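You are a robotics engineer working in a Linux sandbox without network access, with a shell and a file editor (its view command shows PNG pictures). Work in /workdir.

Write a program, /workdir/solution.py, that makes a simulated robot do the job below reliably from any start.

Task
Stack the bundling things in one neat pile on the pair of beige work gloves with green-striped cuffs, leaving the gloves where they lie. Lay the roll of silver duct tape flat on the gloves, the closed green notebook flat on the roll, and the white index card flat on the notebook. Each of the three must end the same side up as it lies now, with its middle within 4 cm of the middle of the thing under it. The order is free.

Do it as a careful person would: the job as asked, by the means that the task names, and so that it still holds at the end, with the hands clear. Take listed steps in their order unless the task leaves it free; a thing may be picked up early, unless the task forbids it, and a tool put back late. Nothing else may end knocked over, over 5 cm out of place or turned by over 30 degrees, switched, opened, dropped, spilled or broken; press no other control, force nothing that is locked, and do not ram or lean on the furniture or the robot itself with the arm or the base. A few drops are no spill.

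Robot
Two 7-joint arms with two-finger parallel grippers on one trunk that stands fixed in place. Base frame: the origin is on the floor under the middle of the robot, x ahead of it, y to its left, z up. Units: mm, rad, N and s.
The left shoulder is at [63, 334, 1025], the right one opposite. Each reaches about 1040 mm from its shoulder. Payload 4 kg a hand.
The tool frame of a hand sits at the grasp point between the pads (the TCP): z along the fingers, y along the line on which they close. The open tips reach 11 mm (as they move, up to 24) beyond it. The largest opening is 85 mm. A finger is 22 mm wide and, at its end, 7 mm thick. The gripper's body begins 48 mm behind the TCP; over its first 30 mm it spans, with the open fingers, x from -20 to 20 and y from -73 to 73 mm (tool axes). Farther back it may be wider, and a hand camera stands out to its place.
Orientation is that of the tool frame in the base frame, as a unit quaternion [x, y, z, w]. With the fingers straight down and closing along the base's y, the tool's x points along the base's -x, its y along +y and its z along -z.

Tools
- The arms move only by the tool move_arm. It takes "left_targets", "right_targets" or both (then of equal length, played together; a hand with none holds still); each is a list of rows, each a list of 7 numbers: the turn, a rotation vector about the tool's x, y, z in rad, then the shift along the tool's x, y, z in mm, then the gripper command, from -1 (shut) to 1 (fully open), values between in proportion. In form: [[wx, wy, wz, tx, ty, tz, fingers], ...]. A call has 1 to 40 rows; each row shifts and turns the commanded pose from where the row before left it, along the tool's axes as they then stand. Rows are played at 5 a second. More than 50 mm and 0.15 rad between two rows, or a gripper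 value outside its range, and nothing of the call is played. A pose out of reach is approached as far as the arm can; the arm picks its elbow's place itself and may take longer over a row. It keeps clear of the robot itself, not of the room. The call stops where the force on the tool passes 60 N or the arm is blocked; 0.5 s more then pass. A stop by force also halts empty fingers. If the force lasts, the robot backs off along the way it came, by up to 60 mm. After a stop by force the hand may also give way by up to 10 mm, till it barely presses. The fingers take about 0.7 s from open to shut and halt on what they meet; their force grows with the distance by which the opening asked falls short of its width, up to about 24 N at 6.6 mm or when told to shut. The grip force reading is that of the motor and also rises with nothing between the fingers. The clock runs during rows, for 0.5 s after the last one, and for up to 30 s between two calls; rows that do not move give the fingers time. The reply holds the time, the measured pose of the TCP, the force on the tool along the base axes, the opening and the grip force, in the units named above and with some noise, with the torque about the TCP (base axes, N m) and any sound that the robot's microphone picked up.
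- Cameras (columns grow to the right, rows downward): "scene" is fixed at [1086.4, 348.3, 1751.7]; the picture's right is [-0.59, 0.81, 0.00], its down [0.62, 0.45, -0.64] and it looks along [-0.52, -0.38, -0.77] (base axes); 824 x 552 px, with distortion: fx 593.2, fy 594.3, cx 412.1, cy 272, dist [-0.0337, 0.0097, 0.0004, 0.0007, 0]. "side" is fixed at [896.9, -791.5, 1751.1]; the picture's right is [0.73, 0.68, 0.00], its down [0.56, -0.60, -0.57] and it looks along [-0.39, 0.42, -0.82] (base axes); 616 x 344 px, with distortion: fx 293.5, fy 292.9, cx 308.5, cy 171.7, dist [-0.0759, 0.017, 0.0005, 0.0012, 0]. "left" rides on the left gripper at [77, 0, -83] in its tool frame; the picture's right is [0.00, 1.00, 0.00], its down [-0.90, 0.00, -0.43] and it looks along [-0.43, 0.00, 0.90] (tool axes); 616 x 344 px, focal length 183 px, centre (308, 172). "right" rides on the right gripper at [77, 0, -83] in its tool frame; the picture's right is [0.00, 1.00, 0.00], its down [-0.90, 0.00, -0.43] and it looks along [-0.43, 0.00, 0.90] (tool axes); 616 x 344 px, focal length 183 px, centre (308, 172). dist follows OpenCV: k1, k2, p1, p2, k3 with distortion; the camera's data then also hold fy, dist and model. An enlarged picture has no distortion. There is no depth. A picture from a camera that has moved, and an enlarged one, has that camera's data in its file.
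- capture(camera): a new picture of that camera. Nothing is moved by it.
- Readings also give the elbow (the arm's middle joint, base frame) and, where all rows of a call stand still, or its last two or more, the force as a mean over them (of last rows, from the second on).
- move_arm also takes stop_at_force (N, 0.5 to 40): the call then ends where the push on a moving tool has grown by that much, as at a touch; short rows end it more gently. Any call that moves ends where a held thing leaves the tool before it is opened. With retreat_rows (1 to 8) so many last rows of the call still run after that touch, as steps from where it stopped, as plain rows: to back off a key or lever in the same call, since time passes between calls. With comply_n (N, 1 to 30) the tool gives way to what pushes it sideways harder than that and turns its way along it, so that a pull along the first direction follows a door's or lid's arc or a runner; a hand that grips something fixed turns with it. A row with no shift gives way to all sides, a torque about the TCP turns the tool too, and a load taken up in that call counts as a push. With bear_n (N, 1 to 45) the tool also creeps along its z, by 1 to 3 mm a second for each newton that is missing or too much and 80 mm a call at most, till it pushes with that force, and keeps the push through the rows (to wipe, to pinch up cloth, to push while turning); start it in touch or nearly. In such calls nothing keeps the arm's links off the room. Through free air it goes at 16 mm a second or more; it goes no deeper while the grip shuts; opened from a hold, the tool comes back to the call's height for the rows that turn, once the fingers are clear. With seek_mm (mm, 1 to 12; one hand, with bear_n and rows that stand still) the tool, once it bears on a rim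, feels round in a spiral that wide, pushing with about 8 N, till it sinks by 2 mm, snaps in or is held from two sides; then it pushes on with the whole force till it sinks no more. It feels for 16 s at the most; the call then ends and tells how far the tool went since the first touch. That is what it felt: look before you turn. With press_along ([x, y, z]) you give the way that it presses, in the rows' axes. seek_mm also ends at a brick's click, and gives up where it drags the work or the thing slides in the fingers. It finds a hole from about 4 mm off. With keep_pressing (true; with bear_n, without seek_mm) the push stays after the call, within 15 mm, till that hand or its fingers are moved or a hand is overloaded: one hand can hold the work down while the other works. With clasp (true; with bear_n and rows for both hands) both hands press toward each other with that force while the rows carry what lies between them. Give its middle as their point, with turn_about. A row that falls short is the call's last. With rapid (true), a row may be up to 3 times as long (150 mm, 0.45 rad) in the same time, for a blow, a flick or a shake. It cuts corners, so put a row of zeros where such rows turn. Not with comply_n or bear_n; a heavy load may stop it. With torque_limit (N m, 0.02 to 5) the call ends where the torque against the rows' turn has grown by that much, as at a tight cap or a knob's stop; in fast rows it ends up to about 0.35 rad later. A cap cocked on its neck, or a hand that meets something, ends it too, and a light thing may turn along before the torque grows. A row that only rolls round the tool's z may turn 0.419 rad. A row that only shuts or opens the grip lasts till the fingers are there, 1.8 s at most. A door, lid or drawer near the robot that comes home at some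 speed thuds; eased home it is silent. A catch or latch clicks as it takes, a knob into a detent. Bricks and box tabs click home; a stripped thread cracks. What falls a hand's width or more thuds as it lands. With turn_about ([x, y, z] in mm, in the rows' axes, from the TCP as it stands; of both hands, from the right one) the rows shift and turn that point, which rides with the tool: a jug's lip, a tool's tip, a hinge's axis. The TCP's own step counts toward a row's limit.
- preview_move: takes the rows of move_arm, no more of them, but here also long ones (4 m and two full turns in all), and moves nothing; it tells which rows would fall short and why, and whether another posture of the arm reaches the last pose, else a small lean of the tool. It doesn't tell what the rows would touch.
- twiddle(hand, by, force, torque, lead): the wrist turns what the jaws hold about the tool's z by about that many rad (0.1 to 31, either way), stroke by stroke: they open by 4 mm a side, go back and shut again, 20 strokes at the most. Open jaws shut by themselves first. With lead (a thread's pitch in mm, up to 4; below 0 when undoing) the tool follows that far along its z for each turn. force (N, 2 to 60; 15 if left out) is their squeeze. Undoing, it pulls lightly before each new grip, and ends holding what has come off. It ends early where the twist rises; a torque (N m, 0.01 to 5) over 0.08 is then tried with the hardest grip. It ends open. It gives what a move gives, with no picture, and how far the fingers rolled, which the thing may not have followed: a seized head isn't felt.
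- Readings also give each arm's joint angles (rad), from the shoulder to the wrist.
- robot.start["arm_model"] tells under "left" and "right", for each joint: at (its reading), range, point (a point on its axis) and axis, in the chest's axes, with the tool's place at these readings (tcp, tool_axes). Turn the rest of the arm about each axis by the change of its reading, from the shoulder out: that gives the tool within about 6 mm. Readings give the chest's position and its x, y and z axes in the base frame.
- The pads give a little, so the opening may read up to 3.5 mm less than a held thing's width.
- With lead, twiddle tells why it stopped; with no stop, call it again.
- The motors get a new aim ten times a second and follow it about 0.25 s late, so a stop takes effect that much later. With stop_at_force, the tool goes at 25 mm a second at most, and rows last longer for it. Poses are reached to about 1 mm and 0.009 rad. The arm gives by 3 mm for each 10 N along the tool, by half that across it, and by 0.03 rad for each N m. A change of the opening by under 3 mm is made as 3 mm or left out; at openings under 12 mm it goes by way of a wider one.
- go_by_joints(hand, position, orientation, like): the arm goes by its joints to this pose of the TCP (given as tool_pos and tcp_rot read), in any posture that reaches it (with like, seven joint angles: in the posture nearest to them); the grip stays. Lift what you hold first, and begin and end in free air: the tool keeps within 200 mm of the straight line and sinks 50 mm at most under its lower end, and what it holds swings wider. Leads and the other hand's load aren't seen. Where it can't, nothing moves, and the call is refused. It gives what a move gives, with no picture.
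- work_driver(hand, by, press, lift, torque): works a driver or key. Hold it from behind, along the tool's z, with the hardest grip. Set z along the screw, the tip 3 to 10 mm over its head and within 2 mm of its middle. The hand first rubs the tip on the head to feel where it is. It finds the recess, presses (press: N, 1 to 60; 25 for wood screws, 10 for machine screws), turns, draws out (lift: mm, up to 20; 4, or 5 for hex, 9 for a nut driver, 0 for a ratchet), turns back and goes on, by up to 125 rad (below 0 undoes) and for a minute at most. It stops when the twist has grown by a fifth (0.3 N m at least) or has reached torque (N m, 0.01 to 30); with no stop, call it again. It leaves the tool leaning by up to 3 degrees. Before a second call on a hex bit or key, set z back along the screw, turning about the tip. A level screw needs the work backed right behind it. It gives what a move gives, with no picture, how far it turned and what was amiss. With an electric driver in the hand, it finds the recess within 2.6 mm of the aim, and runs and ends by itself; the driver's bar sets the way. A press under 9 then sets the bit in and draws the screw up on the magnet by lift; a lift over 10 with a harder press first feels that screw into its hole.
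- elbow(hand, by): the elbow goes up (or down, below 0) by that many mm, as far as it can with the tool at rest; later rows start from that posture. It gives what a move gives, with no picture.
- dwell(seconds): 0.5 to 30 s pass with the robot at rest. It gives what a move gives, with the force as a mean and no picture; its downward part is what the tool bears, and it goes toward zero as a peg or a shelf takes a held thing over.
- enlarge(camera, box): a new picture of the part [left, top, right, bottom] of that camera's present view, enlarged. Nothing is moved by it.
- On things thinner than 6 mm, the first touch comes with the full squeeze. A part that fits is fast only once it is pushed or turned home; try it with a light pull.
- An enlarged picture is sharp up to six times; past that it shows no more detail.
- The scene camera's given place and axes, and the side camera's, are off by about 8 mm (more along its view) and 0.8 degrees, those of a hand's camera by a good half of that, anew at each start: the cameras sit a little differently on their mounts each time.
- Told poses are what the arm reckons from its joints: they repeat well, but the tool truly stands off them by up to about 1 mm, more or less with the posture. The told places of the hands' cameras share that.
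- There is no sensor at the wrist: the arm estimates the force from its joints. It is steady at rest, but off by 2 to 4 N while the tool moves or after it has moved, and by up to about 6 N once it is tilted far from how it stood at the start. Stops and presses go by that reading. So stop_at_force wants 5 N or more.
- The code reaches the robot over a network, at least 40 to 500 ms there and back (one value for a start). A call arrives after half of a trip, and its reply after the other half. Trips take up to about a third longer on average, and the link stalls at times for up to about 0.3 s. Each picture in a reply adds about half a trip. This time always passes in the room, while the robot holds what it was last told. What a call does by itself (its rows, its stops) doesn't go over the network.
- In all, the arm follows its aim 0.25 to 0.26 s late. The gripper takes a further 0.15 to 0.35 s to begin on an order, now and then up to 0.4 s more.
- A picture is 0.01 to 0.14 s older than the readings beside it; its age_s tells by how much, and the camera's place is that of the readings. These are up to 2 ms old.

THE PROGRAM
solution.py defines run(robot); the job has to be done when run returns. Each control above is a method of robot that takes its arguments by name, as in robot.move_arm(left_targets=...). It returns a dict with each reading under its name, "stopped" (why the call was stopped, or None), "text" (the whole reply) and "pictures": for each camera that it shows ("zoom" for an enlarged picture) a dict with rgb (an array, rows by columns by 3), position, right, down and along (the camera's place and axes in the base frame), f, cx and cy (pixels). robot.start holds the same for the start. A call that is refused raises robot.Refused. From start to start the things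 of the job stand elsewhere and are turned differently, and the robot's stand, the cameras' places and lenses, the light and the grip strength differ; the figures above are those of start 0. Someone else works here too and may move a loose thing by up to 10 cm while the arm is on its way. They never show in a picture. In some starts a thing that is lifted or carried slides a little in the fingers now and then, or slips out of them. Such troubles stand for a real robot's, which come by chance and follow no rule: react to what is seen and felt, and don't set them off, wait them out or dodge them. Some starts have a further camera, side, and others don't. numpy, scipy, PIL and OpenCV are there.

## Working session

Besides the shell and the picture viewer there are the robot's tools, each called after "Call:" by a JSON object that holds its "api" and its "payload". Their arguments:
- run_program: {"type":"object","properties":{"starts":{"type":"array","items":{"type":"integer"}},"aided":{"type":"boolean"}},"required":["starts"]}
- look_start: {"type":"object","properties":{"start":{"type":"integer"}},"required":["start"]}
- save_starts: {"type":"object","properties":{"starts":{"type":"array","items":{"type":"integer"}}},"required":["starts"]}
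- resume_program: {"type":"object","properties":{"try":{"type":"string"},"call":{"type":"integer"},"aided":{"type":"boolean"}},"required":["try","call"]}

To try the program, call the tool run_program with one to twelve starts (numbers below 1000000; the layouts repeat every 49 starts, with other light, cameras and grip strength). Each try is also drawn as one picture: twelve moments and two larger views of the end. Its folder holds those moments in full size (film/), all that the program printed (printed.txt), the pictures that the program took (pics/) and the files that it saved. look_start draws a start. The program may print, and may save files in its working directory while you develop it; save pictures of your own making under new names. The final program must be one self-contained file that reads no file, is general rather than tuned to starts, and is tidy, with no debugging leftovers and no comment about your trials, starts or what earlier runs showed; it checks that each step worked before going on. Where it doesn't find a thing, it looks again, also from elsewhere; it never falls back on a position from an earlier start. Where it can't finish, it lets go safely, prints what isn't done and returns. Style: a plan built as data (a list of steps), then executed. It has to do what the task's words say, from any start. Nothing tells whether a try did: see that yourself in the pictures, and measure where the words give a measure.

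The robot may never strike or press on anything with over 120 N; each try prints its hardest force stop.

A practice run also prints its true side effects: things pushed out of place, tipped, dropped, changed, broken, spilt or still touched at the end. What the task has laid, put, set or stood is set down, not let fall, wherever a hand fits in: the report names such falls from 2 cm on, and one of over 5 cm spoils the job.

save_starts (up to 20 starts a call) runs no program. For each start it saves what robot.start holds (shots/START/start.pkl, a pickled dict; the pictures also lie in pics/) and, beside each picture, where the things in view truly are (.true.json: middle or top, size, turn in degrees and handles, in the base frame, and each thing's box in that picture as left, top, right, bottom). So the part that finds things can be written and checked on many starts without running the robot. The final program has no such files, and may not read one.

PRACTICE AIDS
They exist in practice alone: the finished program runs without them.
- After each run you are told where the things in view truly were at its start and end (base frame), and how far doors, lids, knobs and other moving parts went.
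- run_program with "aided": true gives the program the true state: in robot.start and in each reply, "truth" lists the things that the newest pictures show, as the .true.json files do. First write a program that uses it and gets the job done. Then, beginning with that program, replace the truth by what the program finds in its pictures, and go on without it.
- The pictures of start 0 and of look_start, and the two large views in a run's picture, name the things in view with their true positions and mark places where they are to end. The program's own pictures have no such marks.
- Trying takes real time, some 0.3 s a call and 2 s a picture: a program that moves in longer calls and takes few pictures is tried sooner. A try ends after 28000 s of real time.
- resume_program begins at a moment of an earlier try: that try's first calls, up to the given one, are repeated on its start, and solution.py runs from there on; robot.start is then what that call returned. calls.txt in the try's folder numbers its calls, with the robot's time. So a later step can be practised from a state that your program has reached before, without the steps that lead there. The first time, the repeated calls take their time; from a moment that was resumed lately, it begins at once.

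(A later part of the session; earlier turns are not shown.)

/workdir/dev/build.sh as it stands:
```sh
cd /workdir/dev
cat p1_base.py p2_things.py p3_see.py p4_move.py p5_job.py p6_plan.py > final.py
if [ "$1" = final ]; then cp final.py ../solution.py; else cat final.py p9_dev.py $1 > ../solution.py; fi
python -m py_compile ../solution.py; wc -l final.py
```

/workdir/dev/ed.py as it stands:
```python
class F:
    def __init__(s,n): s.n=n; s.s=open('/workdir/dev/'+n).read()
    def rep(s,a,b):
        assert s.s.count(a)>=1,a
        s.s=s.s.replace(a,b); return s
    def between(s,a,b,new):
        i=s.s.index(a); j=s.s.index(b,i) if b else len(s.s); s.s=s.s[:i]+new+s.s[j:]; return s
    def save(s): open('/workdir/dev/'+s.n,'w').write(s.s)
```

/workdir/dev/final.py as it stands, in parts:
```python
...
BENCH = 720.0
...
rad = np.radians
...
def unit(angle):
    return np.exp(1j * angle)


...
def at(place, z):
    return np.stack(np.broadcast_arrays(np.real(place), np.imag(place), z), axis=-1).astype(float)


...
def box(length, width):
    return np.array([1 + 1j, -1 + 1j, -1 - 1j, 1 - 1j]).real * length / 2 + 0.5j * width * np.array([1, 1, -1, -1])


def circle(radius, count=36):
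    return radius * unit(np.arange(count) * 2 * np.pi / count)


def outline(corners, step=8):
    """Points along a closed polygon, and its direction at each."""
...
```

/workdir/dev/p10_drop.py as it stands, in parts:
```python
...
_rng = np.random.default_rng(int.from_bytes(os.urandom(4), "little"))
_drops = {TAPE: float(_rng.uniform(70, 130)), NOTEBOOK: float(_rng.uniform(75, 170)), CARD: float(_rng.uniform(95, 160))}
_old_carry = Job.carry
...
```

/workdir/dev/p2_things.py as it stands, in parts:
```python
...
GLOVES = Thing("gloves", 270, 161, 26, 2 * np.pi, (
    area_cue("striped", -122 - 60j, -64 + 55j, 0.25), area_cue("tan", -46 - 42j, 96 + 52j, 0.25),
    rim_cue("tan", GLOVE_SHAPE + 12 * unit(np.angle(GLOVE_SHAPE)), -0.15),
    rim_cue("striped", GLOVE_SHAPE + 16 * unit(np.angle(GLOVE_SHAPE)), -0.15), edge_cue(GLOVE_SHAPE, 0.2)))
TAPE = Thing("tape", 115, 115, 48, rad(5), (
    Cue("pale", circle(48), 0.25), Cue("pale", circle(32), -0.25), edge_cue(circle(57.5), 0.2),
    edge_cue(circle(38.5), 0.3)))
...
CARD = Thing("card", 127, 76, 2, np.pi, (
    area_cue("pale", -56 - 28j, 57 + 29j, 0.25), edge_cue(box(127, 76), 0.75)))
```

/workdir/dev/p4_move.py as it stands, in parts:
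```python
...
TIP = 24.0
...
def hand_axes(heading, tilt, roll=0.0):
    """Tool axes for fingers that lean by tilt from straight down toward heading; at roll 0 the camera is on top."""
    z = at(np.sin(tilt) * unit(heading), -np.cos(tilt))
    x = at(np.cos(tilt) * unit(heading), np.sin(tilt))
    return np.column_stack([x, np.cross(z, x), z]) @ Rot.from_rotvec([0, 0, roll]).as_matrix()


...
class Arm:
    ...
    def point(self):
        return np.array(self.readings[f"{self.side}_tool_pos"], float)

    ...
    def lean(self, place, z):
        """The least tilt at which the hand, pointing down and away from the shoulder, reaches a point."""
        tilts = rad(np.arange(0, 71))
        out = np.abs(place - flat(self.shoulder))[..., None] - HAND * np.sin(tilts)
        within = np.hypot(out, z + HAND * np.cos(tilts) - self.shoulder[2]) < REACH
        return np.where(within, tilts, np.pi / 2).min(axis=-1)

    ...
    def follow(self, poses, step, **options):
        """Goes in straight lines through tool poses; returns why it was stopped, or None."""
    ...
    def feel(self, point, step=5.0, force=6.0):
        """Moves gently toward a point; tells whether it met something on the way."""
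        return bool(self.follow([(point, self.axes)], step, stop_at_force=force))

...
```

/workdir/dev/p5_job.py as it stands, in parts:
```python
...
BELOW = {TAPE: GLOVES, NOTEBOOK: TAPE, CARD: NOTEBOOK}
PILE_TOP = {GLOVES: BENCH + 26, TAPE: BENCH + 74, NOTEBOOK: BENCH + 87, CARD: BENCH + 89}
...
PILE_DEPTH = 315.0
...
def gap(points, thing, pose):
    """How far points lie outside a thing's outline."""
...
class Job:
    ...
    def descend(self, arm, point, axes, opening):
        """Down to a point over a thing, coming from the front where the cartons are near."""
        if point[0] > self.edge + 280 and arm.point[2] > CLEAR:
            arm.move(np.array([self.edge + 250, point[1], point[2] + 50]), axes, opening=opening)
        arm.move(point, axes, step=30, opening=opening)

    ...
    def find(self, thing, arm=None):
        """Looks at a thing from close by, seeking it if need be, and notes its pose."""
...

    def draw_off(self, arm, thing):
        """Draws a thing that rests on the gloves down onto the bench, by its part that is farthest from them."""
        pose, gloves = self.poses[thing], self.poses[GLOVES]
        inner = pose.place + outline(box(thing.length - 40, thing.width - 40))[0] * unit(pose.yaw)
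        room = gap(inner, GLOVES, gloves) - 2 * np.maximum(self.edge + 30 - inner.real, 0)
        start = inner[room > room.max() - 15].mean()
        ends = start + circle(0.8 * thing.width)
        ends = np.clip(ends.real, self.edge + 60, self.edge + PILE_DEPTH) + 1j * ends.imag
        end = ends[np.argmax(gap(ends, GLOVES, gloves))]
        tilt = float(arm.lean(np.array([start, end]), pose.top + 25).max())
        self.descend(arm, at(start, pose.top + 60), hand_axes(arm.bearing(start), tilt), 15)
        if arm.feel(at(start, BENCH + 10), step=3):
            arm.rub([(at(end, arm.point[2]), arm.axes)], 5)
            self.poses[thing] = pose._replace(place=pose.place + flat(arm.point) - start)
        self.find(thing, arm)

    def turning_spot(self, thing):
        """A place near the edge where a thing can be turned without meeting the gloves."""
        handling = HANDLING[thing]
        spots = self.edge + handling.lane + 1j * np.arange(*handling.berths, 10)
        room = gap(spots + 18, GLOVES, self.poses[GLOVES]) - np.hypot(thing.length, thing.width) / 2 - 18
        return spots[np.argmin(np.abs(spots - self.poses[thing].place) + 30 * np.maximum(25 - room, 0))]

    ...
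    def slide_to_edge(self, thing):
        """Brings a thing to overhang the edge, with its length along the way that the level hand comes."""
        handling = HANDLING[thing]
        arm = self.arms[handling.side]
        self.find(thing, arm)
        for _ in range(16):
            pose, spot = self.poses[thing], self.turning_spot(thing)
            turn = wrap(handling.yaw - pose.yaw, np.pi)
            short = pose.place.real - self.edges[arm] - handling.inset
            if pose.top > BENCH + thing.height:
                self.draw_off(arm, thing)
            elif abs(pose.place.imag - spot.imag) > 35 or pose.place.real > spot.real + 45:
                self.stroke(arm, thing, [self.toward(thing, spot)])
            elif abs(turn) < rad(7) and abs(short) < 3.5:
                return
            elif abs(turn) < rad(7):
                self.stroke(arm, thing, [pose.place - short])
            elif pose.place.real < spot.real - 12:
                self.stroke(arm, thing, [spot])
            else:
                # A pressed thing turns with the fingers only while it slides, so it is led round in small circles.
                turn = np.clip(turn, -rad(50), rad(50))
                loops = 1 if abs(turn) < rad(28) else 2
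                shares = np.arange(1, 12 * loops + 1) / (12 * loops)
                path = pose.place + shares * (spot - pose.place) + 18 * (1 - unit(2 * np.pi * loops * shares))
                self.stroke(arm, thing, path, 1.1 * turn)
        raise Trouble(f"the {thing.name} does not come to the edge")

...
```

Call:
{"api": "run_program", "payload": {"starts": [23,24,36,38,39], "aided": true}}

```text
start 23: the program ran to its end; ended at 2069 s after 872 calls; force stops 0; side effects: none; picture: runs/017_start23/film.png
truly, at the start (base frame, mm): duct tape middle [793.0, -450.0, 744.0], turned 174.0 degrees; work gloves middle [772.0, 12.0, 733.0], turned -48.0 degrees; notebook middle [567.0, -569.0, 726.0], turned -137.0 degrees; bundle card middle [632.0, 254.0, 721.0], turned 146.0 degrees; ball of twine middle [890.0, -580.0, 755.0], turned -90.0 degrees; marker pen middle [810.0, -740.0, 729.0], turned -102.0 degrees
truly, at the end (base frame, mm): duct tape middle [782.0, 7.0, 770.0], turned -157.0 degrees; work gloves middle [772.0, 12.0, 733.0], turned -48.0 degrees; notebook middle [781.0, 9.0, 801.0], turned -40.0 degrees; bundle card middle [659.0, 162.0, 734.0], turned 136.0 degrees
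truly, parts that move: red carton top front flap turns from 90 (shut) to 0 (open) degrees: -52.1 at the start, -52.1 to -52.1 on the way, -52.1 at the end; green-marked carton top front flap turns from 90 (shut) to 0 (open) degrees: -1 at the start, -1 to -1 on the way, -1 at the end; foil-lined carton top front flap turns from 90 (shut) to 0 (open) degrees: -35 at the start, -35 to -35 on the way, -35 at the end; red carton top right flap turns from 90 (shut) to 0 (open) degrees: 50.2 at the start, 50.2 to 50.2 on the way, 50.2 at the end; green-marked carton tape length turns from 0 (shut) to 165 (open) degrees: -90.2 at the start, -90.2 to -90.2 on the way, -90.2 at the end; red carton tape length turns from 0 (shut) to 165 (open) degrees: -0.1 at the start, -0.1 to -0.1 on the way, -0.1 at the end; red carton top left flap turns from 90 (shut) to 0 (open) degrees: 27 at the start, 27 to 27 on the way, 27 at the end; small carton top front flap turns from 90 (shut) to 0 (open) degrees: 48 at the start, 48 to 48 on the way, 48 at the end
TEST DROP tape from gloves 76
Trouble in 'lay the tape on the gloves': test drop
TEST DROP notebook from gloves 100
Trouble in 'lay the notebook on the tape': test drop
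TEST DROP card from gloves 139
Trouble in 'lay the card on the notebook': test drop
Trouble in 'slide the card over the edge': the card does not come to the edge
Trouble in 'slide the card over the edge': the card does not come to the edge
Trouble in 'slide the card over the edge': the card does not come to the edge
Trouble in 'slide the card over the edge': the card does not come to the edge
Trouble in 'slide the card over the edge': the card does not come to the edge
Trouble in 'slide the card over the edge': the card does not come to the edge
Not done: slide the card over the edge; look at the notebook; pick up the card; lay the card on the notebook; centre the card; bring the hands clear

start 24: the program ran to its end; ended at 643 s after 321 calls; force stops 0; side effects: none; picture: runs/017_start24/film.png
truly, at the start (base frame, mm): duct tape middle [708.0, -423.0, 744.0], turned 57.0 degrees; work gloves middle [776.0, 25.0, 733.0], turned 94.0 degrees; notebook middle [519.0, -325.0, 726.0], turned 129.0 degrees; bundle card middle [563.0, 518.0, 721.0], turned -100.0 degrees
truly, at the end (base frame, mm): duct tape middle [766.0, 28.0, 770.0], turned 92.0 degrees; work gloves middle [776.0, 25.0, 733.0], turned 94.0 degrees; notebook middle [759.0, 26.0, 801.0], turned 140.0 degrees; bundle card middle [751.0, 33.0, 808.0], turned -40.0 degrees
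truly, parts that move: red carton top front flap turns from 90 (shut) to 0 (open) degrees: -52.1 at the start, -52.1 to -52.1 on the way, -52.1 at the end; green-marked carton top front flap turns from 90 (shut) to 0 (open) degrees: -1 at the start, -1 to -1 on the way, -1 at the end; foil-lined carton top front flap turns from 90 (shut) to 0 (open) degrees: -35 at the start, -35 to -35 on the way, -35 at the end; red carton top right flap turns from 90 (shut) to 0 (open) degrees: 50.2 at the start, 50.2 to 50.2 on the way, 50.2 at the end; green-marked carton tape length turns from 0 (shut) to 165 (open) degrees: -90.2 at the start, -90.2 to -90.2 on the way, -90.2 at the end; red carton bottom front flap turns from 90 (shut) to 0 (open) degrees: 89.9 at the start, 89.9 to 89.9 on the way, 89.9 at the end; green-marked carton top left flap turns from 90 (shut) to 0 (open) degrees: 3 at the start, 3 to 3 on the way, 3 at the end; red carton side panel turns from 0 (shut) to 88 (open) degrees: -0 at the start, -0 to -0 on the way, -0 at the end
TEST DROP tape from gloves 95
Trouble in 'lay the tape on the gloves': test drop
TEST DROP notebook from gloves 101
Trouble in 'lay the notebook on the tape': test drop
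TEST DROP card from gloves 99
Trouble in 'lay the card on the notebook': test drop
Done: the tape, the notebook and the card lie on the gloves.

start 36: the program ran to its end; ended at 833 s after 410 calls; force stops 0; side effects: none; picture: runs/017_start36/film.png
truly, at the start (base frame, mm): duct tape middle [776.0, -267.0, 744.0], turned -57.0 degrees; work gloves middle [593.0, 43.0, 733.0], turned -28.0 degrees; notebook middle [524.0, -490.0, 726.0], turned 38.0 degrees; bundle card middle [797.0, 279.0, 721.0], turned -29.0 degrees; small carton top front flap middle [943.0, -331.0, 875.0], turned to 48.0 degrees (shut 90.0, open 0.0); small carton middle [918.0, -336.0, 789.0], turned -78.0 degrees; ball of twine middle [840.0, -580.0, 755.0], turned -90.0 degrees; foil-lined carton top front flap middle [934.0, 95.0, 906.0], turned to -35.0 degrees (shut 90.0, open 0.0); green-marked carton top front flap middle [933.0, 260.0, 956.0], turned to -1.0 degrees (shut 90.0, open 0.0); small carton tape length middle [916.0, -336.0, 738.0], turned to -90.1 degrees (shut 0.0, open 165.0)
truly, at the end (base frame, mm): duct tape middle [601.0, 36.0, 770.0], turned -32.0 degrees; work gloves middle [594.0, 43.0, 733.0], turned -28.0 degrees; notebook middle [598.0, 38.0, 801.0], turned -40.0 degrees; bundle card middle [594.0, 43.0, 808.0], turned -41.0 degrees
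truly, parts that move: small carton top front flap turns from 90 (shut) to 0 (open) degrees: 48 at the start, 48 to 48 on the way, 48 at the end; foil-lined carton top front flap turns from 90 (shut) to 0 (open) degrees: -35 at the start, -35 to -35 on the way, -35 at the end; green-marked carton top front flap turns from 90 (shut) to 0 (open) degrees: -1 at the start, -1 to -1 on the way, -1 at the end; small carton tape length turns from 0 (shut) to 165 (open) degrees: -90.1 at the start, -90.1 to -90.1 on the way, -90.1 at the end; red carton top front flap turns from 90 (shut) to 0 (open) degrees: -52.1 at the start, -52.1 to -52.1 on the way, -52.1 at the end; red carton top right flap turns from 90 (shut) to 0 (open) degrees: 50.2 at the start, 50.2 to 50.2 on the way, 50.2 at the end; green-marked carton tape length turns from 0 (shut) to 165 (open) degrees: -90.2 at the start, -90.2 to -90.2 on the way, -90.2 at the end; red carton bottom front flap turns from 90 (shut) to 0 (open) degrees: 89.9 at the start, 89.9 to 89.9 on the way, 89.9 at the end
TEST DROP tape from gloves 123
Trouble in 'lay the tape on the gloves': test drop
TEST DROP notebook from gloves 108
Trouble in 'lay the notebook on the tape': test drop
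TEST DROP card from gloves 99
Trouble in 'lay the card on the notebook': test drop
Trouble in 'slide the card over the edge': the card does not come to the edge
Done: the tape, the notebook and the card lie on the gloves.

start 38: the program ran to its end; ended at 820 s after 391 calls; force stops 0; side effects: bundle card on the floor; picture: runs/017_start38/film.png
truly, at the start (base frame, mm): duct tape middle [876.0, -411.0, 744.0], turned -133.0 degrees; work gloves middle [611.0, -209.0, 733.0], turned 81.0 degrees; notebook middle [621.0, -566.0, 726.0], turned 120.0 degrees; bundle card middle [806.0, 514.0, 721.0], turned 70.0 degrees; ball of twine middle [940.0, -630.0, 755.0], turned -90.0 degrees
truly, at the end (base frame, mm): duct tape middle [615.0, -212.0, 770.0], turned -103.0 degrees; work gloves middle [609.0, -209.0, 733.0], turned 81.0 degrees; notebook middle [617.0, -214.0, 801.0], turned 140.0 degrees; bundle card middle [460.0, 92.0, 1.0], turned -122.0 degrees
truly, parts that move: red carton top front flap turns from 90 (shut) to 0 (open) degrees: -52.1 at the start, -52.1 to -52.1 on the way, -52.1 at the end; green-marked carton top front flap turns from 90 (shut) to 0 (open) degrees: -1 at the start, -1 to -1 on the way, -1 at the end; red carton tape length turns from 0 (shut) to 165 (open) degrees: -0.1 at the start, -0.1 to -0.1 on the way, -0.1 at the end; small carton top front flap turns from 90 (shut) to 0 (open) degrees: 48 at the start, 48 to 48 on the way, 48 at the end; small carton tape length turns from 0 (shut) to 165 (open) degrees: -90.1 at the start, -90.1 to 0 on the way, -90.1 at the end; red carton top left flap turns from 90 (shut) to 0 (open) degrees: 27 at the start, 27 to 27 on the way, 27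 at the end; red carton bottom front flap turns from 90 (shut) to 0 (open) degrees: 89.9 at the start, 89.9 to 89.9 on the way, 89.9 at the end; red carton far side panel turns from 0 (shut) to 88 (open) degrees: 0 at the start, 0 to 0 on the way, 0 at the end
TEST DROP tape from gloves 108
Trouble in 'lay the tape on the gloves': test drop
Trouble in 'lay the tape on the gloves': the right hand did not get there: stopped in row 7 (right hand): the held thing left the tool; the commanded pose is now the measured one
TEST DROP notebook from gloves 145
Trouble in 'lay the notebook on the tape': test drop
TEST DROP card from gloves 131
Trouble in 'lay the card on the notebook': test drop
Trouble in 'find the card': the card cannot be found
Trouble in 'find the card': the card cannot be found
Trouble in 'find the card': the card cannot be found
Trouble in 'find the card': the card cannot be found
Trouble in 'find the card': the card cannot be found
Not done: find the card; slide the card over the edge; look at the notebook; pick up the card; lay the card on the notebook; centre the card; bring the hands clear

start 39: the program ran to its end; ended at 1317 s after 586 calls; force stops 0; side effects: none; picture: runs/017_start39/film.png
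truly, at the start (base frame, mm): duct tape middle [720.0, -274.0, 744.0], turned -153.0 degrees; work gloves middle [625.0, 19.0, 733.0], turned 109.0 degrees; notebook middle [564.0, -414.0, 726.0], turned 73.0 degrees; bundle card middle [785.0, 504.0, 721.0], turned -7.0 degrees
truly, at the end (base frame, mm): duct tape middle [612.0, 28.0, 770.0], turned -126.0 degrees; work gloves middle [625.0, 19.0, 733.0], turned 109.0 degrees; notebook middle [615.0, 27.0, 801.0], turned 141.0 degrees; bundle card middle [608.0, 35.0, 808.0], turned -39.0 degrees
truly, parts that move: red carton top front flap turns from 90 (shut) to 0 (open) degrees: -52.1 at the start, -52.1 to -52.1 on the way, -52.1 at the end; green-marked carton top front flap turns from 90 (shut) to 0 (open) degrees: -1 at the start, -1 to -1 on the way, -1 at the end; foil-lined carton top front flap turns from 90 (shut) to 0 (open) degrees: -35 at the start, -35 to -35 on the way, -35 at the end; green-marked carton tape length turns from 0 (shut) to 165 (open) degrees: -90.2 at the start, -90.2 to -90.2 on the way, -90.2 at the end; red carton bottom front flap turns from 90 (shut) to 0 (open) degrees: 89.9 at the start, 89.9 to 89.9 on the way, 89.9 at the end; red carton top right flap turns from 90 (shut) to 0 (open) degrees: 50.2 at the start, 50.2 to 50.2 on the way, 50.2 at the end; red carton top left flap turns from 90 (shut) to 0 (open) degrees: 27 at the start, 27 to 27 on the way, 27 at the end; small carton top front flap turns from 90 (shut) to 0 (open) degrees: 48 at the start, 48 to 48 on the way, 48 at the end
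TEST DROP tape from gloves 83
Trouble in 'lay the tape on the gloves': test drop
TEST DROP notebook from gloves 137
Trouble in 'lay the notebook on the tape': test drop
TEST DROP card from gloves 95
Trouble in 'lay the card on the notebook': test drop
Trouble in 'slide the card over the edge': the card does not come to the edge
Trouble in 'slide the card over the edge': the card does not come to the edge
Done: the tape, the notebook and the card lie on the gloves.
```

```bash
cd /workdir && S='s/ elb=.*q=\[[^]]*\]//; s/ z=\[[^]]*\]//'; for s in 23 39; do echo $s; awk '/RECOVER test drop/{n++} n>=3' runs/017_start$s/log.txt | grep -E "^SEE.*card|rub<|feel<" | sed "$S" | sed 's/find<[a-z_<]*//; s/<slide_to_edge//; s/STOP.*/STOP/' | cut -c1-90 | head -11; done; for s in 24 36 38; do echo $s;  grep -E "^SEE.*(t=[3-9]|t=[1-9][0-9])" runs/017_start$s/log.txt | sed 's/find<[a-z_<]*//' | cut -c1-90 | head -5; done
```

```text
23
SEE#256 card find (676,130) -38d top=735 fit=0.85 e=(1,-0,-1) z=718-762 t=17 LEAN 
SEE#258 card  (675,131) -38d top=748 fit=0.85 e=(0,1,-1) z=718-762 t=17 LEAN 
#260 526s l feel<draw_off p=[645.9 156.9 757.2] F=[0.2 0.8 1.7] o=15.1 STOP
#261 529s l rub<draw_off p=[610.7 200.1 744.3] F=[ 4.6 -4.6 11.9] o=15.1 
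SEE#264 card  (674,132) -38d top=748 fit=0.99 e=(-1,1,-1) z=718-762 t=17 LEAN 
#266 541s l feel<draw_off p=[644.5 159.8 756.2] F=[ 0.2 -1.3  2.8] o=14.8 STOP
#267 545s l rub<draw_off p=[610.6 202.1 744.3] F=[ 5.  -4.8 10.8] o=15.1 
SEE#270 card  (674,132) -38d top=747 fit=1.00 e=(-1,1,-1) z=718-762 t=17 LEAN 
#272 557s l feel<draw_off p=[643.1 160.1 755.9] F=[-0.3 -0.1  2.5] o=15.1 STOP
#273 560s l rub<draw_off p=[610.3 201.8 744.4] F=[ 6.1 -4.9 11.1] o=15.5 
SEE#276 card  (674,133) -38d top=747 fit=0.98 e=(-1,2,0) z=718-762 t=17 LEAN 
39
SEE#251 card find (531,145) -38d top=747 fit=0.99 e=(1,-1,0) z=718-767 t=21 LEAN 
SEE#253 card  (530,146) -39d top=748 fit=1.00 e=(0,-0,-1) z=718-767 t=21 LEAN 
#255 528s l feel<draw_off p=[522.9 174.4 763.4] F=[0.1 1.6 0.9] o=15.7 STOP
#256 532s l rub<draw_off p=[549.6 231.4 743.8] F=[-1.9 -5.8  9.9] o=16.8 
SEE#259 card  (530,150) -40d top=747 fit=1.03 e=(-1,1,0) z=718-766 t=21 LEAN 
#261 544s l feel<draw_off p=[522.6 178.3 762.6] F=[1.  2.1 0.9] o=14.7 STOP
#262 547s l rub<draw_off p=[550.7 234.7 743.6] F=[-3.8 -6.  10.9] o=16.4 
SEE#265 card  (529,153) -42d top=746 fit=0.97 e=(-2,1,-1) z=718-765 t=20 LEAN 
#267 559s l feel<draw_off p=[522.1 185.  760.6] F=[0.9 0.5 0.3] o=15.0 STOP
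#268 563s l rub<draw_off p=[549.3 240.2 743.8] F=[-4.4 -5.8 11.8] o=17.1 
SEE#271 card  (530,156) -43d top=746 fit=0.97 e=(-1,1,0) z=718-763 t=20 LEAN 
24
SEE#236 card find (662,126) -38d top=735 fit=0.95 e=(-1,0,1) z=718-753 t=13 LEAN 
SEE#238 card  (662,126) -38d top=736 fit=0.98 e=(-1,-0,1) z=718-753 t=13 LEAN 
SEE#244 card  (657,121) -33d top=736 fit=0.97 e=(-1,-0,1) z=718-752 t=13 LEAN 
SEE#250 card  (649,119) -32d top=736 fit=1.02 e=(-0,-0,1) z=718-749 t=13 LEAN 
36
SEE#101 tape  (655,-81) 0d top=790 fit=0.81 e=(-2,-10,-2) z=710-819 t=24 LEAN 
SEE#107 tape  (655,-81) 0d top=790 fit=0.81 e=(-2,-10,-2) z=710-819 t=24 LEAN 
SEE#256 card  (526,154) -45d top=748 fit=0.75 e=(5,-3,-2) z=718-776 t=27  
SEE#262 card  (524,160) -42d top=748 fit=0.83 e=(1,0,-2) z=718-772 t=27 LEAN 
SEE#268 card  (527,164) -40d top=748 fit=0.85 e=(-0,1,-2) z=718-769 t=26 LEAN 
38
SEE#90 tape  (708,-274) 0d top=790 fit=0.95 e=(8,-1,-2) z=714-811 t=22 LEAN 
SEE#94 tape  (708,-273) 2d top=790 fit=0.92 e=(8,0,-0) z=714-811 t=22 LEAN 
```

```bash
cd /workdir/dev && python - <<'E'
from ed import F
f=F('p5_job.py')
f.between('    def draw_off(','        tilt = float(arm.lean(np.array([start','''    def draw_off(self, arm, thing):
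        """Draws a thing that leans on the gloves onto the bench by its low end. Fingers that pull down a slope
        only slide over it, so they go across the slope, along the gloves' edge and past their corner."""
        pose, gloves = self.poses[thing], self.poses[GLOVES]
        inner = pose.place + outline(box(thing.length - 30, thing.width - 30))[0] * unit(pose.yaw)
        room = gap(inner, GLOVES, gloves) - 2 * np.maximum(self.edge + 30 - inner.real, 0)
        start = inner[room > room.max() - 15].mean()
        outward = max(circle(1.0), key=lambda way: gap(pose.place + way, GLOVES, gloves))
        ends = start + 130 * outward * unit(rad([85, -85]))
        ends = np.clip(ends.real, self.edge + 60, self.edge + PILE_DEPTH) + 1j * ends.imag
        end = ends[np.argmax(gap(ends, GLOVES, gloves))]
''').save()
s=open('p10_drop.py').read()
s=s.replace('_drops = {TAPE','_drops = {CARD: 115}\n_x = {TAPE')
s+='''
_old_ex = execute
def execute(plan, job):
    _old_ex(plan, job, 1)
'''
open('p11_card.py','w').write(s)
E
sh build.sh p11_card.py
```

```text
1042 final.py
```

Call:
{"api": "run_program", "payload": {"starts": [23,39,24], "aided": true}}

```text
start 23: the program ran to its end; ended at 622 s after 265 calls; force stops 0; side effects: none; picture: runs/018_start23/film.png
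truly, at the start (base frame, mm): duct tape middle [793.0, -450.0, 744.0], turned 174.0 degrees; work gloves middle [772.0, 12.0, 733.0], turned -48.0 degrees; notebook middle [567.0, -569.0, 726.0], turned -137.0 degrees; bundle card middle [632.0, 254.0, 721.0], turned 146.0 degrees; ball of twine middle [890.0, -580.0, 755.0], turned -90.0 degrees; marker pen middle [810.0, -740.0, 729.0], turned -102.0 degrees
truly, at the end (base frame, mm): duct tape middle [784.0, 9.0, 770.0], turned -157.0 degrees; work gloves middle [775.0, 13.0, 733.0], turned -52.0 degrees; notebook middle [782.0, 12.0, 801.0], turned -44.0 degrees; bundle card middle [737.0, 183.0, 739.0], turned 104.0 degrees
truly, parts that move: red carton top front flap turns from 90 (shut) to 0 (open) degrees: -52.1 at the start, -52.1 to -52.1 on the way, -52.1 at the end; green-marked carton top front flap turns from 90 (shut) to 0 (open) degrees: -1 at the start, -1 to -1 on the way, -1 at the end; foil-lined carton top front flap turns from 90 (shut) to 0 (open) degrees: -35 at the start, -35 to -35 on the way, -35 at the end; red carton top right flap turns from 90 (shut) to 0 (open) degrees: 50.2 at the start, 50.2 to 50.2 on the way, 50.2 at the end; green-marked carton tape length turns from 0 (shut) to 165 (open) degrees: -90.2 at the start, -90.2 to -90.2 on the way, -90.2 at the end; red carton tape length turns from 0 (shut) to 165 (open) degrees: -0.1 at the start, -0.1 to -0.1 on the way, -0.1 at the end; red carton top left flap turns from 90 (shut) to 0 (open) degrees: 27 at the start, 27 to 27 on the way, 27 at the end; small carton top front flap turns from 90 (shut) to 0 (open) degrees: 48 at the start, 48 to 48 on the way, 48 at the end
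TEST DROP card from gloves 111
Trouble in 'lay the card on the notebook': test drop
Trouble in 'slide the card over the edge': the card does not come to the edge
Not done: slide the card over the edge; look at the notebook; pick up the card; lay the card on the notebook; centre the card; bring the hands clear

start 39: the program ran to its end; ended at 648 s after 273 calls; force stops 0; side effects: none; picture: runs/018_start39/film.png
truly, at the start (base frame, mm): duct tape middle [720.0, -274.0, 744.0], turned -153.0 degrees; work gloves middle [625.0, 19.0, 733.0], turned 109.0 degrees; notebook middle [564.0, -414.0, 726.0], turned 73.0 degrees; bundle card middle [785.0, 504.0, 721.0], turned -7.0 degrees
truly, at the end (base frame, mm): duct tape middle [622.0, 20.0, 770.0], turned -133.0 degrees; work gloves middle [626.0, 19.0, 733.0], turned 101.0 degrees; notebook middle [625.0, 17.0, 801.0], turned 132.0 degrees; bundle card middle [619.0, 182.0, 736.0], turned -17.0 degrees
truly, parts that move: red carton top front flap turns from 90 (shut) to 0 (open) degrees: -52.1 at the start, -52.1 to -52.1 on the way, -52.1 at the end; green-marked carton top front flap turns from 90 (shut) to 0 (open) degrees: -1 at the start, -1 to -1 on the way, -1 at the end; foil-lined carton top front flap turns from 90 (shut) to 0 (open) degrees: -35 at the start, -35 to -35 on the way, -35 at the end; green-marked carton tape length turns from 0 (shut) to 165 (open) degrees: -90.2 at the start, -90.2 to -90.2 on the way, -90.2 at the end; red carton bottom front flap turns from 90 (shut) to 0 (open) degrees: 89.9 at the start, 89.9 to 89.9 on the way, 89.9 at the end; red carton top right flap turns from 90 (shut) to 0 (open) degrees: 50.2 at the start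, 50.2 to 50.2 on the way, 50.2 at the end; red carton top left flap turns from 90 (shut) to 0 (open) degrees: 27 at the start, 27 to 27 on the way, 27 at the end; small carton top front flap turns from 90 (shut) to 0 (open) degrees: 48 at the start, 48 to 48 on the way, 48 at the end
TEST DROP card from gloves 109
Trouble in 'lay the card on the notebook': test drop
Trouble in 'slide the card over the edge': the card does not come to the edge
Not done: slide the card over the edge; look at the notebook; pick up the card; lay the card on the notebook; centre the card; bring the hands clear

start 24: the program ran to its end; ended at 618 s after 258 calls; force stops 0; side effects: none; picture: runs/018_start24/film.png
truly, at the start (base frame, mm): duct tape middle [708.0, -423.0, 744.0], turned 57.0 degrees; work gloves middle [776.0, 25.0, 733.0], turned 94.0 degrees; notebook middle [519.0, -325.0, 726.0], turned 129.0 degrees; bundle card middle [563.0, 518.0, 721.0], turned -100.0 degrees
truly, at the end (base frame, mm): duct tape middle [762.0, 26.0, 770.0], turned 93.0 degrees; work gloves middle [776.0, 25.0, 733.0], turned 94.0 degrees; notebook middle [759.0, 24.0, 801.0], turned 140.0 degrees; bundle card middle [680.0, 172.0, 734.0], turned -22.0 degrees
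truly, parts that move: red carton top front flap turns from 90 (shut) to 0 (open) degrees: -52.1 at the start, -52.1 to -52.1 on the way, -52.1 at the end; green-marked carton top front flap turns from 90 (shut) to 0 (open) degrees: -1 at the start, -1 to -1 on the way, -1 at the end; foil-lined carton top front flap turns from 90 (shut) to 0 (open) degrees: -35 at the start, -35 to -35 on the way, -35 at the end; red carton top right flap turns from 90 (shut) to 0 (open) degrees: 50.2 at the start, 50.2 to 50.2 on the way, 50.2 at the end; green-marked carton tape length turns from 0 (shut) to 165 (open) degrees: -90.2 at the start, -90.2 to -90.2 on the way, -90.2 at the end; green-marked carton top left flap turns from 90 (shut) to 0 (open) degrees: 3 at the start, 3 to 3 on the way, 3 at the end; red carton bottom front flap turns from 90 (shut) to 0 (open) degrees: 89.9 at the start, 89.9 to 89.9 on the way, 89.9 at the end; red carton side panel turns from 0 (shut) to 88 (open) degrees: -0 at the start, -0 to -0 on the way, -0 at the end
TEST DROP card from gloves 107
Trouble in 'lay the card on the notebook': test drop
Trouble in 'slide the card over the edge': the card does not come to the edge
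Not done: slide the card over the edge; look at the notebook; pick up the card; lay the card on the notebook; centre the card; bring the hands clear
```

```bash
cd /workdir && S='s/ elb=.*q=\[[^]]*\]//; s/ z=\[[^]]*\]//'; for s in 23 39 24; do echo $s; awk '/RECOVER test drop/{n++} n>=1' runs/018_start$s/log.txt | grep -E "^SEE.*card|rub<|feel<" | sed "$S" | sed 's/find<[a-z_<]*//; s/<slide_to_edge//; s/STOP.*/STOP/' | cut -c1-90 | head -12 | tail -11; done
```

```text
23
SEE#165 card  (672,138) -35d top=735 fit=0.89 e=(2,-0,-1) z=718-758 t=16 LEAN 
#167 340s l feel<draw_off p=[635.2 166.7 754.3] F=[ 1.7 -1.6  2. ] o=14.4 STOP
#168 346s l rub<draw_off p=[726.4 254.4 744.1] F=[-3.5 -3.6 10.9] o=15.1 
SEE#171 card  (695,154) -51d top=748 fit=0.97 e=(1,3,1) z=718-759 t=17 LEAN 
#173 358s l feel<draw_off p=[666.1 188.5 754.3] F=[-1.  -0.2  2.8] o=14.8 STOP
#174 364s l rub<draw_off p=[756.8 275.8 744.1] F=[-6.9 -6.  13.5] o=15.5 
SEE#177 card  (704,164) -56d top=749 fit=0.91 e=(0,3,1) z=718-759 t=16 LEAN 
#179 376s l feel<draw_off p=[675.5 201.  753.5] F=[-0.4 -0.3  3. ] o=14.8 STOP
#180 382s l rub<draw_off p=[766.5 287.2 744.3] F=[-6.5 -5.1 11.4] o=15.1 
SEE#183 card  (715,171) -59d top=749 fit=0.93 e=(1,4,1) z=718-759 t=16 LEAN 
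#185 393s l feel<draw_off p=[688.5 209.  753.5] F=[-0.5 -0.9  2.7] o=15.1 STOP
39
SEE#176 card  (553,151) -36d top=748 fit=0.69 e=(-0,-0,0) z=718-769 t=19  
#178 367s l feel<draw_off p=[530.8 191.1 758.7] F=[0.4 0.9 1.9] o=15.0 STOP
#179 373s l rub<draw_off p=[648.2 244.2 743.8] F=[-3.9 -0.5 10.7] o=15.7 
SEE#182 card  (583,172) -21d top=748 fit=0.65 e=(-0,1,-1) z=718-762 t=18  
#184 385s l feel<draw_off p=[548.9 204.2 757.1] F=[ 0.  -0.2  0.8] o=14.3 STOP
#185 391s l rub<draw_off p=[665.9 256.  743.6] F=[-6.1 -0.8 11.7] o=15.0 
SEE#188 card  (594,175) -20d top=744 fit=0.81 e=(1,1,-1) z=718-761 t=18 LEAN 
#190 403s l feel<draw_off p=[560.6 205.2 757.5] F=[ 0.  -0.3  1.9] o=15.0 STOP
#191 409s l rub<draw_off p=[676.  258.8 743.6] F=[-6.2  0.2 11.5] o=15.7 
SEE#194 card  (601,177) -19d top=743 fit=0.91 e=(2,0,-1) z=718-760 t=18 LEAN 
#196 420s l feel<draw_off p=[569.5 206.1 757.9] F=[0.4 0.5 1.1] o=14.7 STOP
24
SEE#161 card  (664,126) -40d top=735 fit=0.93 e=(-0,-0,0) z=718-753 t=13 LEAN 
#163 333s l feel<draw_off p=[621.4 141.5 752.5] F=[1.2 1.2 2. ] o=14.7 STOP
#164 339s l rub<draw_off p=[591.4 263.  744.3] F=[ 4.8 -4.9 11.4] o=15.0 
SEE#167 card  (665,123) -38d top=735 fit=0.88 e=(0,-2,-1) z=718-753 t=13 LEAN 
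#169 352s l feel<draw_off p=[622.5 135.2 752.8] F=[1.1 0.  2. ] o=14.7 STOP
#170 358s l rub<draw_off p=[613.5 261.1 744.2] F=[ 2.8 -4.   9.4] o=15.0 
SEE#173 card  (670,127) -34d top=735 fit=0.96 e=(1,-1,-1) z=718-754 t=14 LEAN 
#175 370s l feel<draw_off p=[625.6 138.7 752.3] F=[1.6 1.1 4.1] o=15.0 STOP
#176 376s l rub<draw_off p=[616.1 263.9 744.1] F=[ 3.3 -4.7 11.3] o=15.7 
SEE#179 card  (671,134) -26d top=736 fit=0.97 e=(1,0,-1) z=718-752 t=14 LEAN 
#181 388s l feel<draw_off p=[626.7 150.6 751.7] F=[1.5 0.3 3.7] o=15.0 STOP
```

```bash
cd /workdir/dev && python - <<'E'
from ed import F
f=F('p5_job.py')
f.between('    def draw_off(','    def turning_spot(','''    def push_off(self, arm, thing):
        """Pushes a thing that leans on the pile down onto the bench by its raised edge: on a slope, fingers
        that press on its face only slide."""
        pose, gloves, below = self.poses[thing], self.poses[GLOVES], BELOW[thing]
        around = pose.place + outline(box(thing.length + 36, thing.width + 36))[0] * unit(pose.yaw)
        crowded = np.maximum(24 - gap(around, below, self.poses[below]), 0)
        start = around[np.argmin(gap(around, GLOVES, gloves) + np.abs(around - gloves.place) + 10 * crowded)]
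        path = start + unit(np.angle(pose.place - start)) * np.arange(10, 120, 10)
        path = np.clip(path.real, self.edge + 110, self.edge + PILE_DEPTH) + 1j * path.imag
        axes = hand_axes(np.angle(self.poses[below].place - start), float(arm.lean(start, pose.top)) + rad(10))
        tip = TIP * axes[:, 2]
        self.descend(arm, at(start, PILE_TOP[thing] + 20) - tip, axes, 12)
        arm.feel(at(start, BENCH + 5) - tip, step=3)
        z = arm.point[2] + tip[2] + 6
        heights = np.r_[z, np.where(gap(path, GLOVES, gloves) < 12, z, BENCH + 5)]
        arm.follow([(point - tip, axes) for point in at(np.r_[start, path], heights)], 6, stop_at_force=12)
        self.poses[thing] = pose._replace(place=pose.place + (path[-1] - start) / 2)
        self.find(thing, arm)

''').rep('self.draw_off(','self.push_off(').save()
E
sh build.sh p11_card.py
```

```text
1043 final.py
```

Call:
{"api": "run_program", "payload": {"starts": [23,39,24], "aided": true}}

```text
start 23: the program ran to its end; ended at 647 s after 263 calls; force stops 0; side effects: none; picture: runs/019_start23/film.png
truly, at the start (base frame, mm): duct tape middle [793.0, -450.0, 744.0], turned 174.0 degrees; work gloves middle [772.0, 12.0, 733.0], turned -48.0 degrees; notebook middle [567.0, -569.0, 726.0], turned -137.0 degrees; bundle card middle [632.0, 254.0, 721.0], turned 146.0 degrees; ball of twine middle [890.0, -580.0, 755.0], turned -90.0 degrees; marker pen middle [810.0, -740.0, 729.0], turned -102.0 degrees
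truly, at the end (base frame, mm): duct tape middle [780.0, 8.0, 770.0], turned -151.0 degrees; work gloves middle [772.0, 12.0, 733.0], turned -48.0 degrees; notebook middle [778.0, 10.0, 801.0], turned -40.0 degrees; bundle card middle [667.0, 168.0, 735.0], turned 148.0 degrees
truly, parts that move: red carton top front flap turns from 90 (shut) to 0 (open) degrees: -52.1 at the start, -52.1 to -52.1 on the way, -52.1 at the end; green-marked carton top front flap turns from 90 (shut) to 0 (open) degrees: -1 at the start, -1 to -1 on the way, -1 at the end; foil-lined carton top front flap turns from 90 (shut) to 0 (open) degrees: -35 at the start, -35 to -35 on the way, -35 at the end; red carton top right flap turns from 90 (shut) to 0 (open) degrees: 50.2 at the start, 50.2 to 50.2 on the way, 50.2 at the end; green-marked carton tape length turns from 0 (shut) to 165 (open) degrees: -90.2 at the start, -90.2 to -90.2 on the way, -90.2 at the end; red carton tape length turns from 0 (shut) to 165 (open) degrees: -0.1 at the start, -0.1 to -0.1 on the way, -0.1 at the end; red carton top left flap turns from 90 (shut) to 0 (open) degrees: 27 at the start, 27 to 27 on the way, 27 at the end; small carton top front flap turns from 90 (shut) to 0 (open) degrees: 48 at the start, 48 to 48 on the way, 48 at the end
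TEST DROP card from gloves 109
Trouble in 'lay the card on the notebook': test drop
Trouble in 'slide the card over the edge': the card does not come to the edge
Not done: slide the card over the edge; look at the notebook; pick up the card; lay the card on the notebook; centre the card; bring the hands clear

start 39: the program ran to its end; ended at 545 s after 263 calls; force stops 0; side effects: none; picture: runs/019_start39/film.png
truly, at the start (base frame, mm): duct tape middle [720.0, -274.0, 744.0], turned -153.0 degrees; work gloves middle [625.0, 19.0, 733.0], turned 109.0 degrees; notebook middle [564.0, -414.0, 726.0], turned 73.0 degrees; bundle card middle [785.0, 504.0, 721.0], turned -7.0 degrees
truly, at the end (base frame, mm): duct tape middle [615.0, 21.0, 770.0], turned -127.0 degrees; work gloves middle [625.0, 19.0, 733.0], turned 109.0 degrees; notebook middle [626.0, 13.0, 801.0], turned 131.0 degrees; bundle card middle [620.0, 23.0, 808.0], turned -48.0 degrees
truly, parts that move: red carton top front flap turns from 90 (shut) to 0 (open) degrees: -52.1 at the start, -52.1 to -52.1 on the way, -52.1 at the end; green-marked carton top front flap turns from 90 (shut) to 0 (open) degrees: -1 at the start, -1 to -1 on the way, -1 at the end; foil-lined carton top front flap turns from 90 (shut) to 0 (open) degrees: -35 at the start, -35 to -35 on the way, -35 at the end; green-marked carton tape length turns from 0 (shut) to 165 (open) degrees: -90.2 at the start, -90.2 to -90.2 on the way, -90.2 at the end; red carton bottom front flap turns from 90 (shut) to 0 (open) degrees: 89.9 at the start, 89.9 to 89.9 on the way, 89.9 at the end; red carton top right flap turns from 90 (shut) to 0 (open) degrees: 50.2 at the start,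 50.2 to 50.2 on the way, 50.2 at the end; red carton top left flap turns from 90 (shut) to 0 (open) degrees: 27 at the start, 27 to 27 on the way, 27 at the end; small carton top front flap turns from 90 (shut) to 0 (open) degrees: 48 at the start, 48 to 48 on the way, 48 at the end
TEST DROP card from gloves 112
Trouble in 'lay the card on the notebook': test drop
Done: the tape, the notebook and the card lie on the gloves.

start 24: the program ran to its end; ended at 365 s after 186 calls; force stops 0; side effects: none; picture: runs/019_start24/film.png
truly, at the start (base frame, mm): duct tape middle [708.0, -423.0, 744.0], turned 57.0 degrees; work gloves middle [776.0, 25.0, 733.0], turned 94.0 degrees; notebook middle [519.0, -325.0, 726.0], turned 129.0 degrees; bundle card middle [563.0, 518.0, 721.0], turned -100.0 degrees
truly, at the end (base frame, mm): duct tape middle [763.0, 25.0, 770.0], turned 94.0 degrees; work gloves middle [776.0, 25.0, 733.0], turned 94.0 degrees; notebook middle [757.0, 22.0, 801.0], turned 140.0 degrees; bundle card middle [623.0, 263.0, 721.0], turned -46.0 degrees
truly, parts that move: red carton top front flap turns from 90 (shut) to 0 (open) degrees: -52.1 at the start, -52.1 to -52.1 on the way, -52.1 at the end; green-marked carton top front flap turns from 90 (shut) to 0 (open) degrees: -1 at the start, -1 to -1 on the way, -1 at the end; foil-lined carton top front flap turns from 90 (shut) to 0 (open) degrees: -35 at the start, -35 to -35 on the way, -35 at the end; red carton top right flap turns from 90 (shut) to 0 (open) degrees: 50.2 at the start, 50.2 to 50.2 on the way, 50.2 at the end; green-marked carton tape length turns from 0 (shut) to 165 (open) degrees: -90.2 at the start, -90.2 to -90.2 on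 the way, -90.2 at the end; green-marked carton top left flap turns from 90 (shut) to 0 (open) degrees: 3 at the start, 3 to 3 on the way, 3 at the end; red carton bottom front flap turns from 90 (shut) to 0 (open) degrees: 89.9 at the start, 89.9 to 89.9 on the way, 89.9 at the end; red carton side panel turns from 0 (shut) to 88 (open) degrees: -0 at the start, -0 to -0 on the way, -0 at the end
Trouble in 'lay the tape on the gloves': the right hand did not get there: stopped in row 12 (right hand): the held thing left the tool; the commanded pose is now the measured one
Trouble in 'lay the card on the notebook': the left hand did not get there: stopped in row 17 (left hand): the held thing left the tool; the commanded pose is now the measured one
Not done: lay the card on the notebook; centre the card; bring the hands clear
```

```bash
cd /workdir && S='s/ elb=.*q=\[[^]]*\]//; s/ z=\[[^]]*\]//'; for s in 23 39 24; do echo $s; awk '/RECOVER test drop/{n++} n>=1' runs/019_start$s/log.txt | grep -E "^SEE.*card|l push_off|feel<push" | sed "$S" | sed 's/find<[a-z_<]*//; s/<slide_to_edge//; s/STOP.*/STOP/' | cut -c1-90 | head -9 | tail -8; done
```

```text
23
SEE#166 card  (671,136) -34d top=748 fit=0.85 e=(-1,2,-1) z=718-760 t=16 LEAN 
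#168 355s l feel<push_off p=[685.9  56.  772.1] F=[0.  1.8 2.3] o=12.2 STOP
#169 359s l push_off p=[673.9 108.2 772. ] F=[-1.1  0.1  2. ] o=12.2 STOP
SEE#172 card  (667,144) -30d top=749 fit=0.95 e=(-1,2,-1) z=718-757 t=15 LEAN 
#174 374s l feel<push_off p=[688.2  67.1 772.1] F=[-0.7 -1.2  2.1] o=11.9 STOP
#175 378s l push_off p=[673.7 118.1 770.9] F=[-0.9 -0.2  3.1] o=11.9 STOP
SEE#178 card  (666,146) -28d top=749 fit=0.97 e=(-1,3,-0) z=718-757 t=14 LEAN 
#180 393s l feel<push_off p=[697.4  67.6 772. ] F=[ 0.6 -1.1  2.1] o=11.5 STOP
39
SEE#187 card  (554,154) -39d top=747 fit=0.78 e=(-1,-0,-1) z=718-768 t=19 LEAN 
#189 386s l feel<push_off p=[538.3  94.3 771.4] F=[ 1.5  2.  -0.2] o=12.2 STOP
#190 393s l push_off p=[596.5 167.7 770.9] F=[1.2 2.6 1.5] o=12.2 STOP
SEE#193 card  (543,175) 2d top=736 fit=0.95 e=(-0,-1,0) z=717-753 t=18 LEAN 
#195 408s l feel<push_off p=[562.4 123.6 771.7] F=[ 2.6 -0.3 -0.5] o=11.5 STOP
#196 414s l push_off p=[600.  174.8 768.6] F=[0.5 1.9 0.4] o=11.5 STOP
SEE#199 card  (537,178) 16d top=722 fit=0.99 e=(-1,-1,1) z=720-722 t=0  
SEE#202 card still_there<stroke<sli (537,178) 16d top=722 fit=1.11 e=(-1,-1,1) z=720-722 t
24
```

```bash
cd /workdir/dev; ls; cat build.sh; wc -l p*.py final.py
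```

```text
build.sh
c1.py
c2.py
e1.py
e2.py
e3.py
e4.py
e5.py
ed.py
exp_base.py
f1.py
f2.py
final.py
fix.pkl
g1.py
g2.py
geo.py
k1.py
k2.py
k3.py
l1.py
l2.py
layouts.pkl
lg.sh
lib_motion.py
lib_view.py
m1.py
m2.py
m3.py
m4.py
nl.py
o.png
o1.py
p10_drop.py
p11_card.py
p1_base.py
p2_things.py
p3_see.py
p4_move.py
p5_job.py
p6_plan.py
p9_dev.py
s1.png
s2.png
sheet.py
sl.py
sv.py
sv2.py
t2.py
tab.py
v1.py
w1.py
cd /workdir/dev
cat p1_base.py p2_things.py p3_see.py p4_move.py p5_job.py p6_plan.py > final.py
if [ "$1" = final ]; then cp final.py ../solution.py; else cat final.py p9_dev.py $1 > ../solution.py; fi
python -m py_compile ../solution.py; wc -l final.py
    24 p10_drop.py
    29 p11_card.py
    72 p1_base.py
    58 p2_things.py
   204 p3_see.py
   169 p4_move.py
   482 p5_job.py
    58 p6_plan.py
    55 p9_dev.py
  1043 final.py
  2194 total
```

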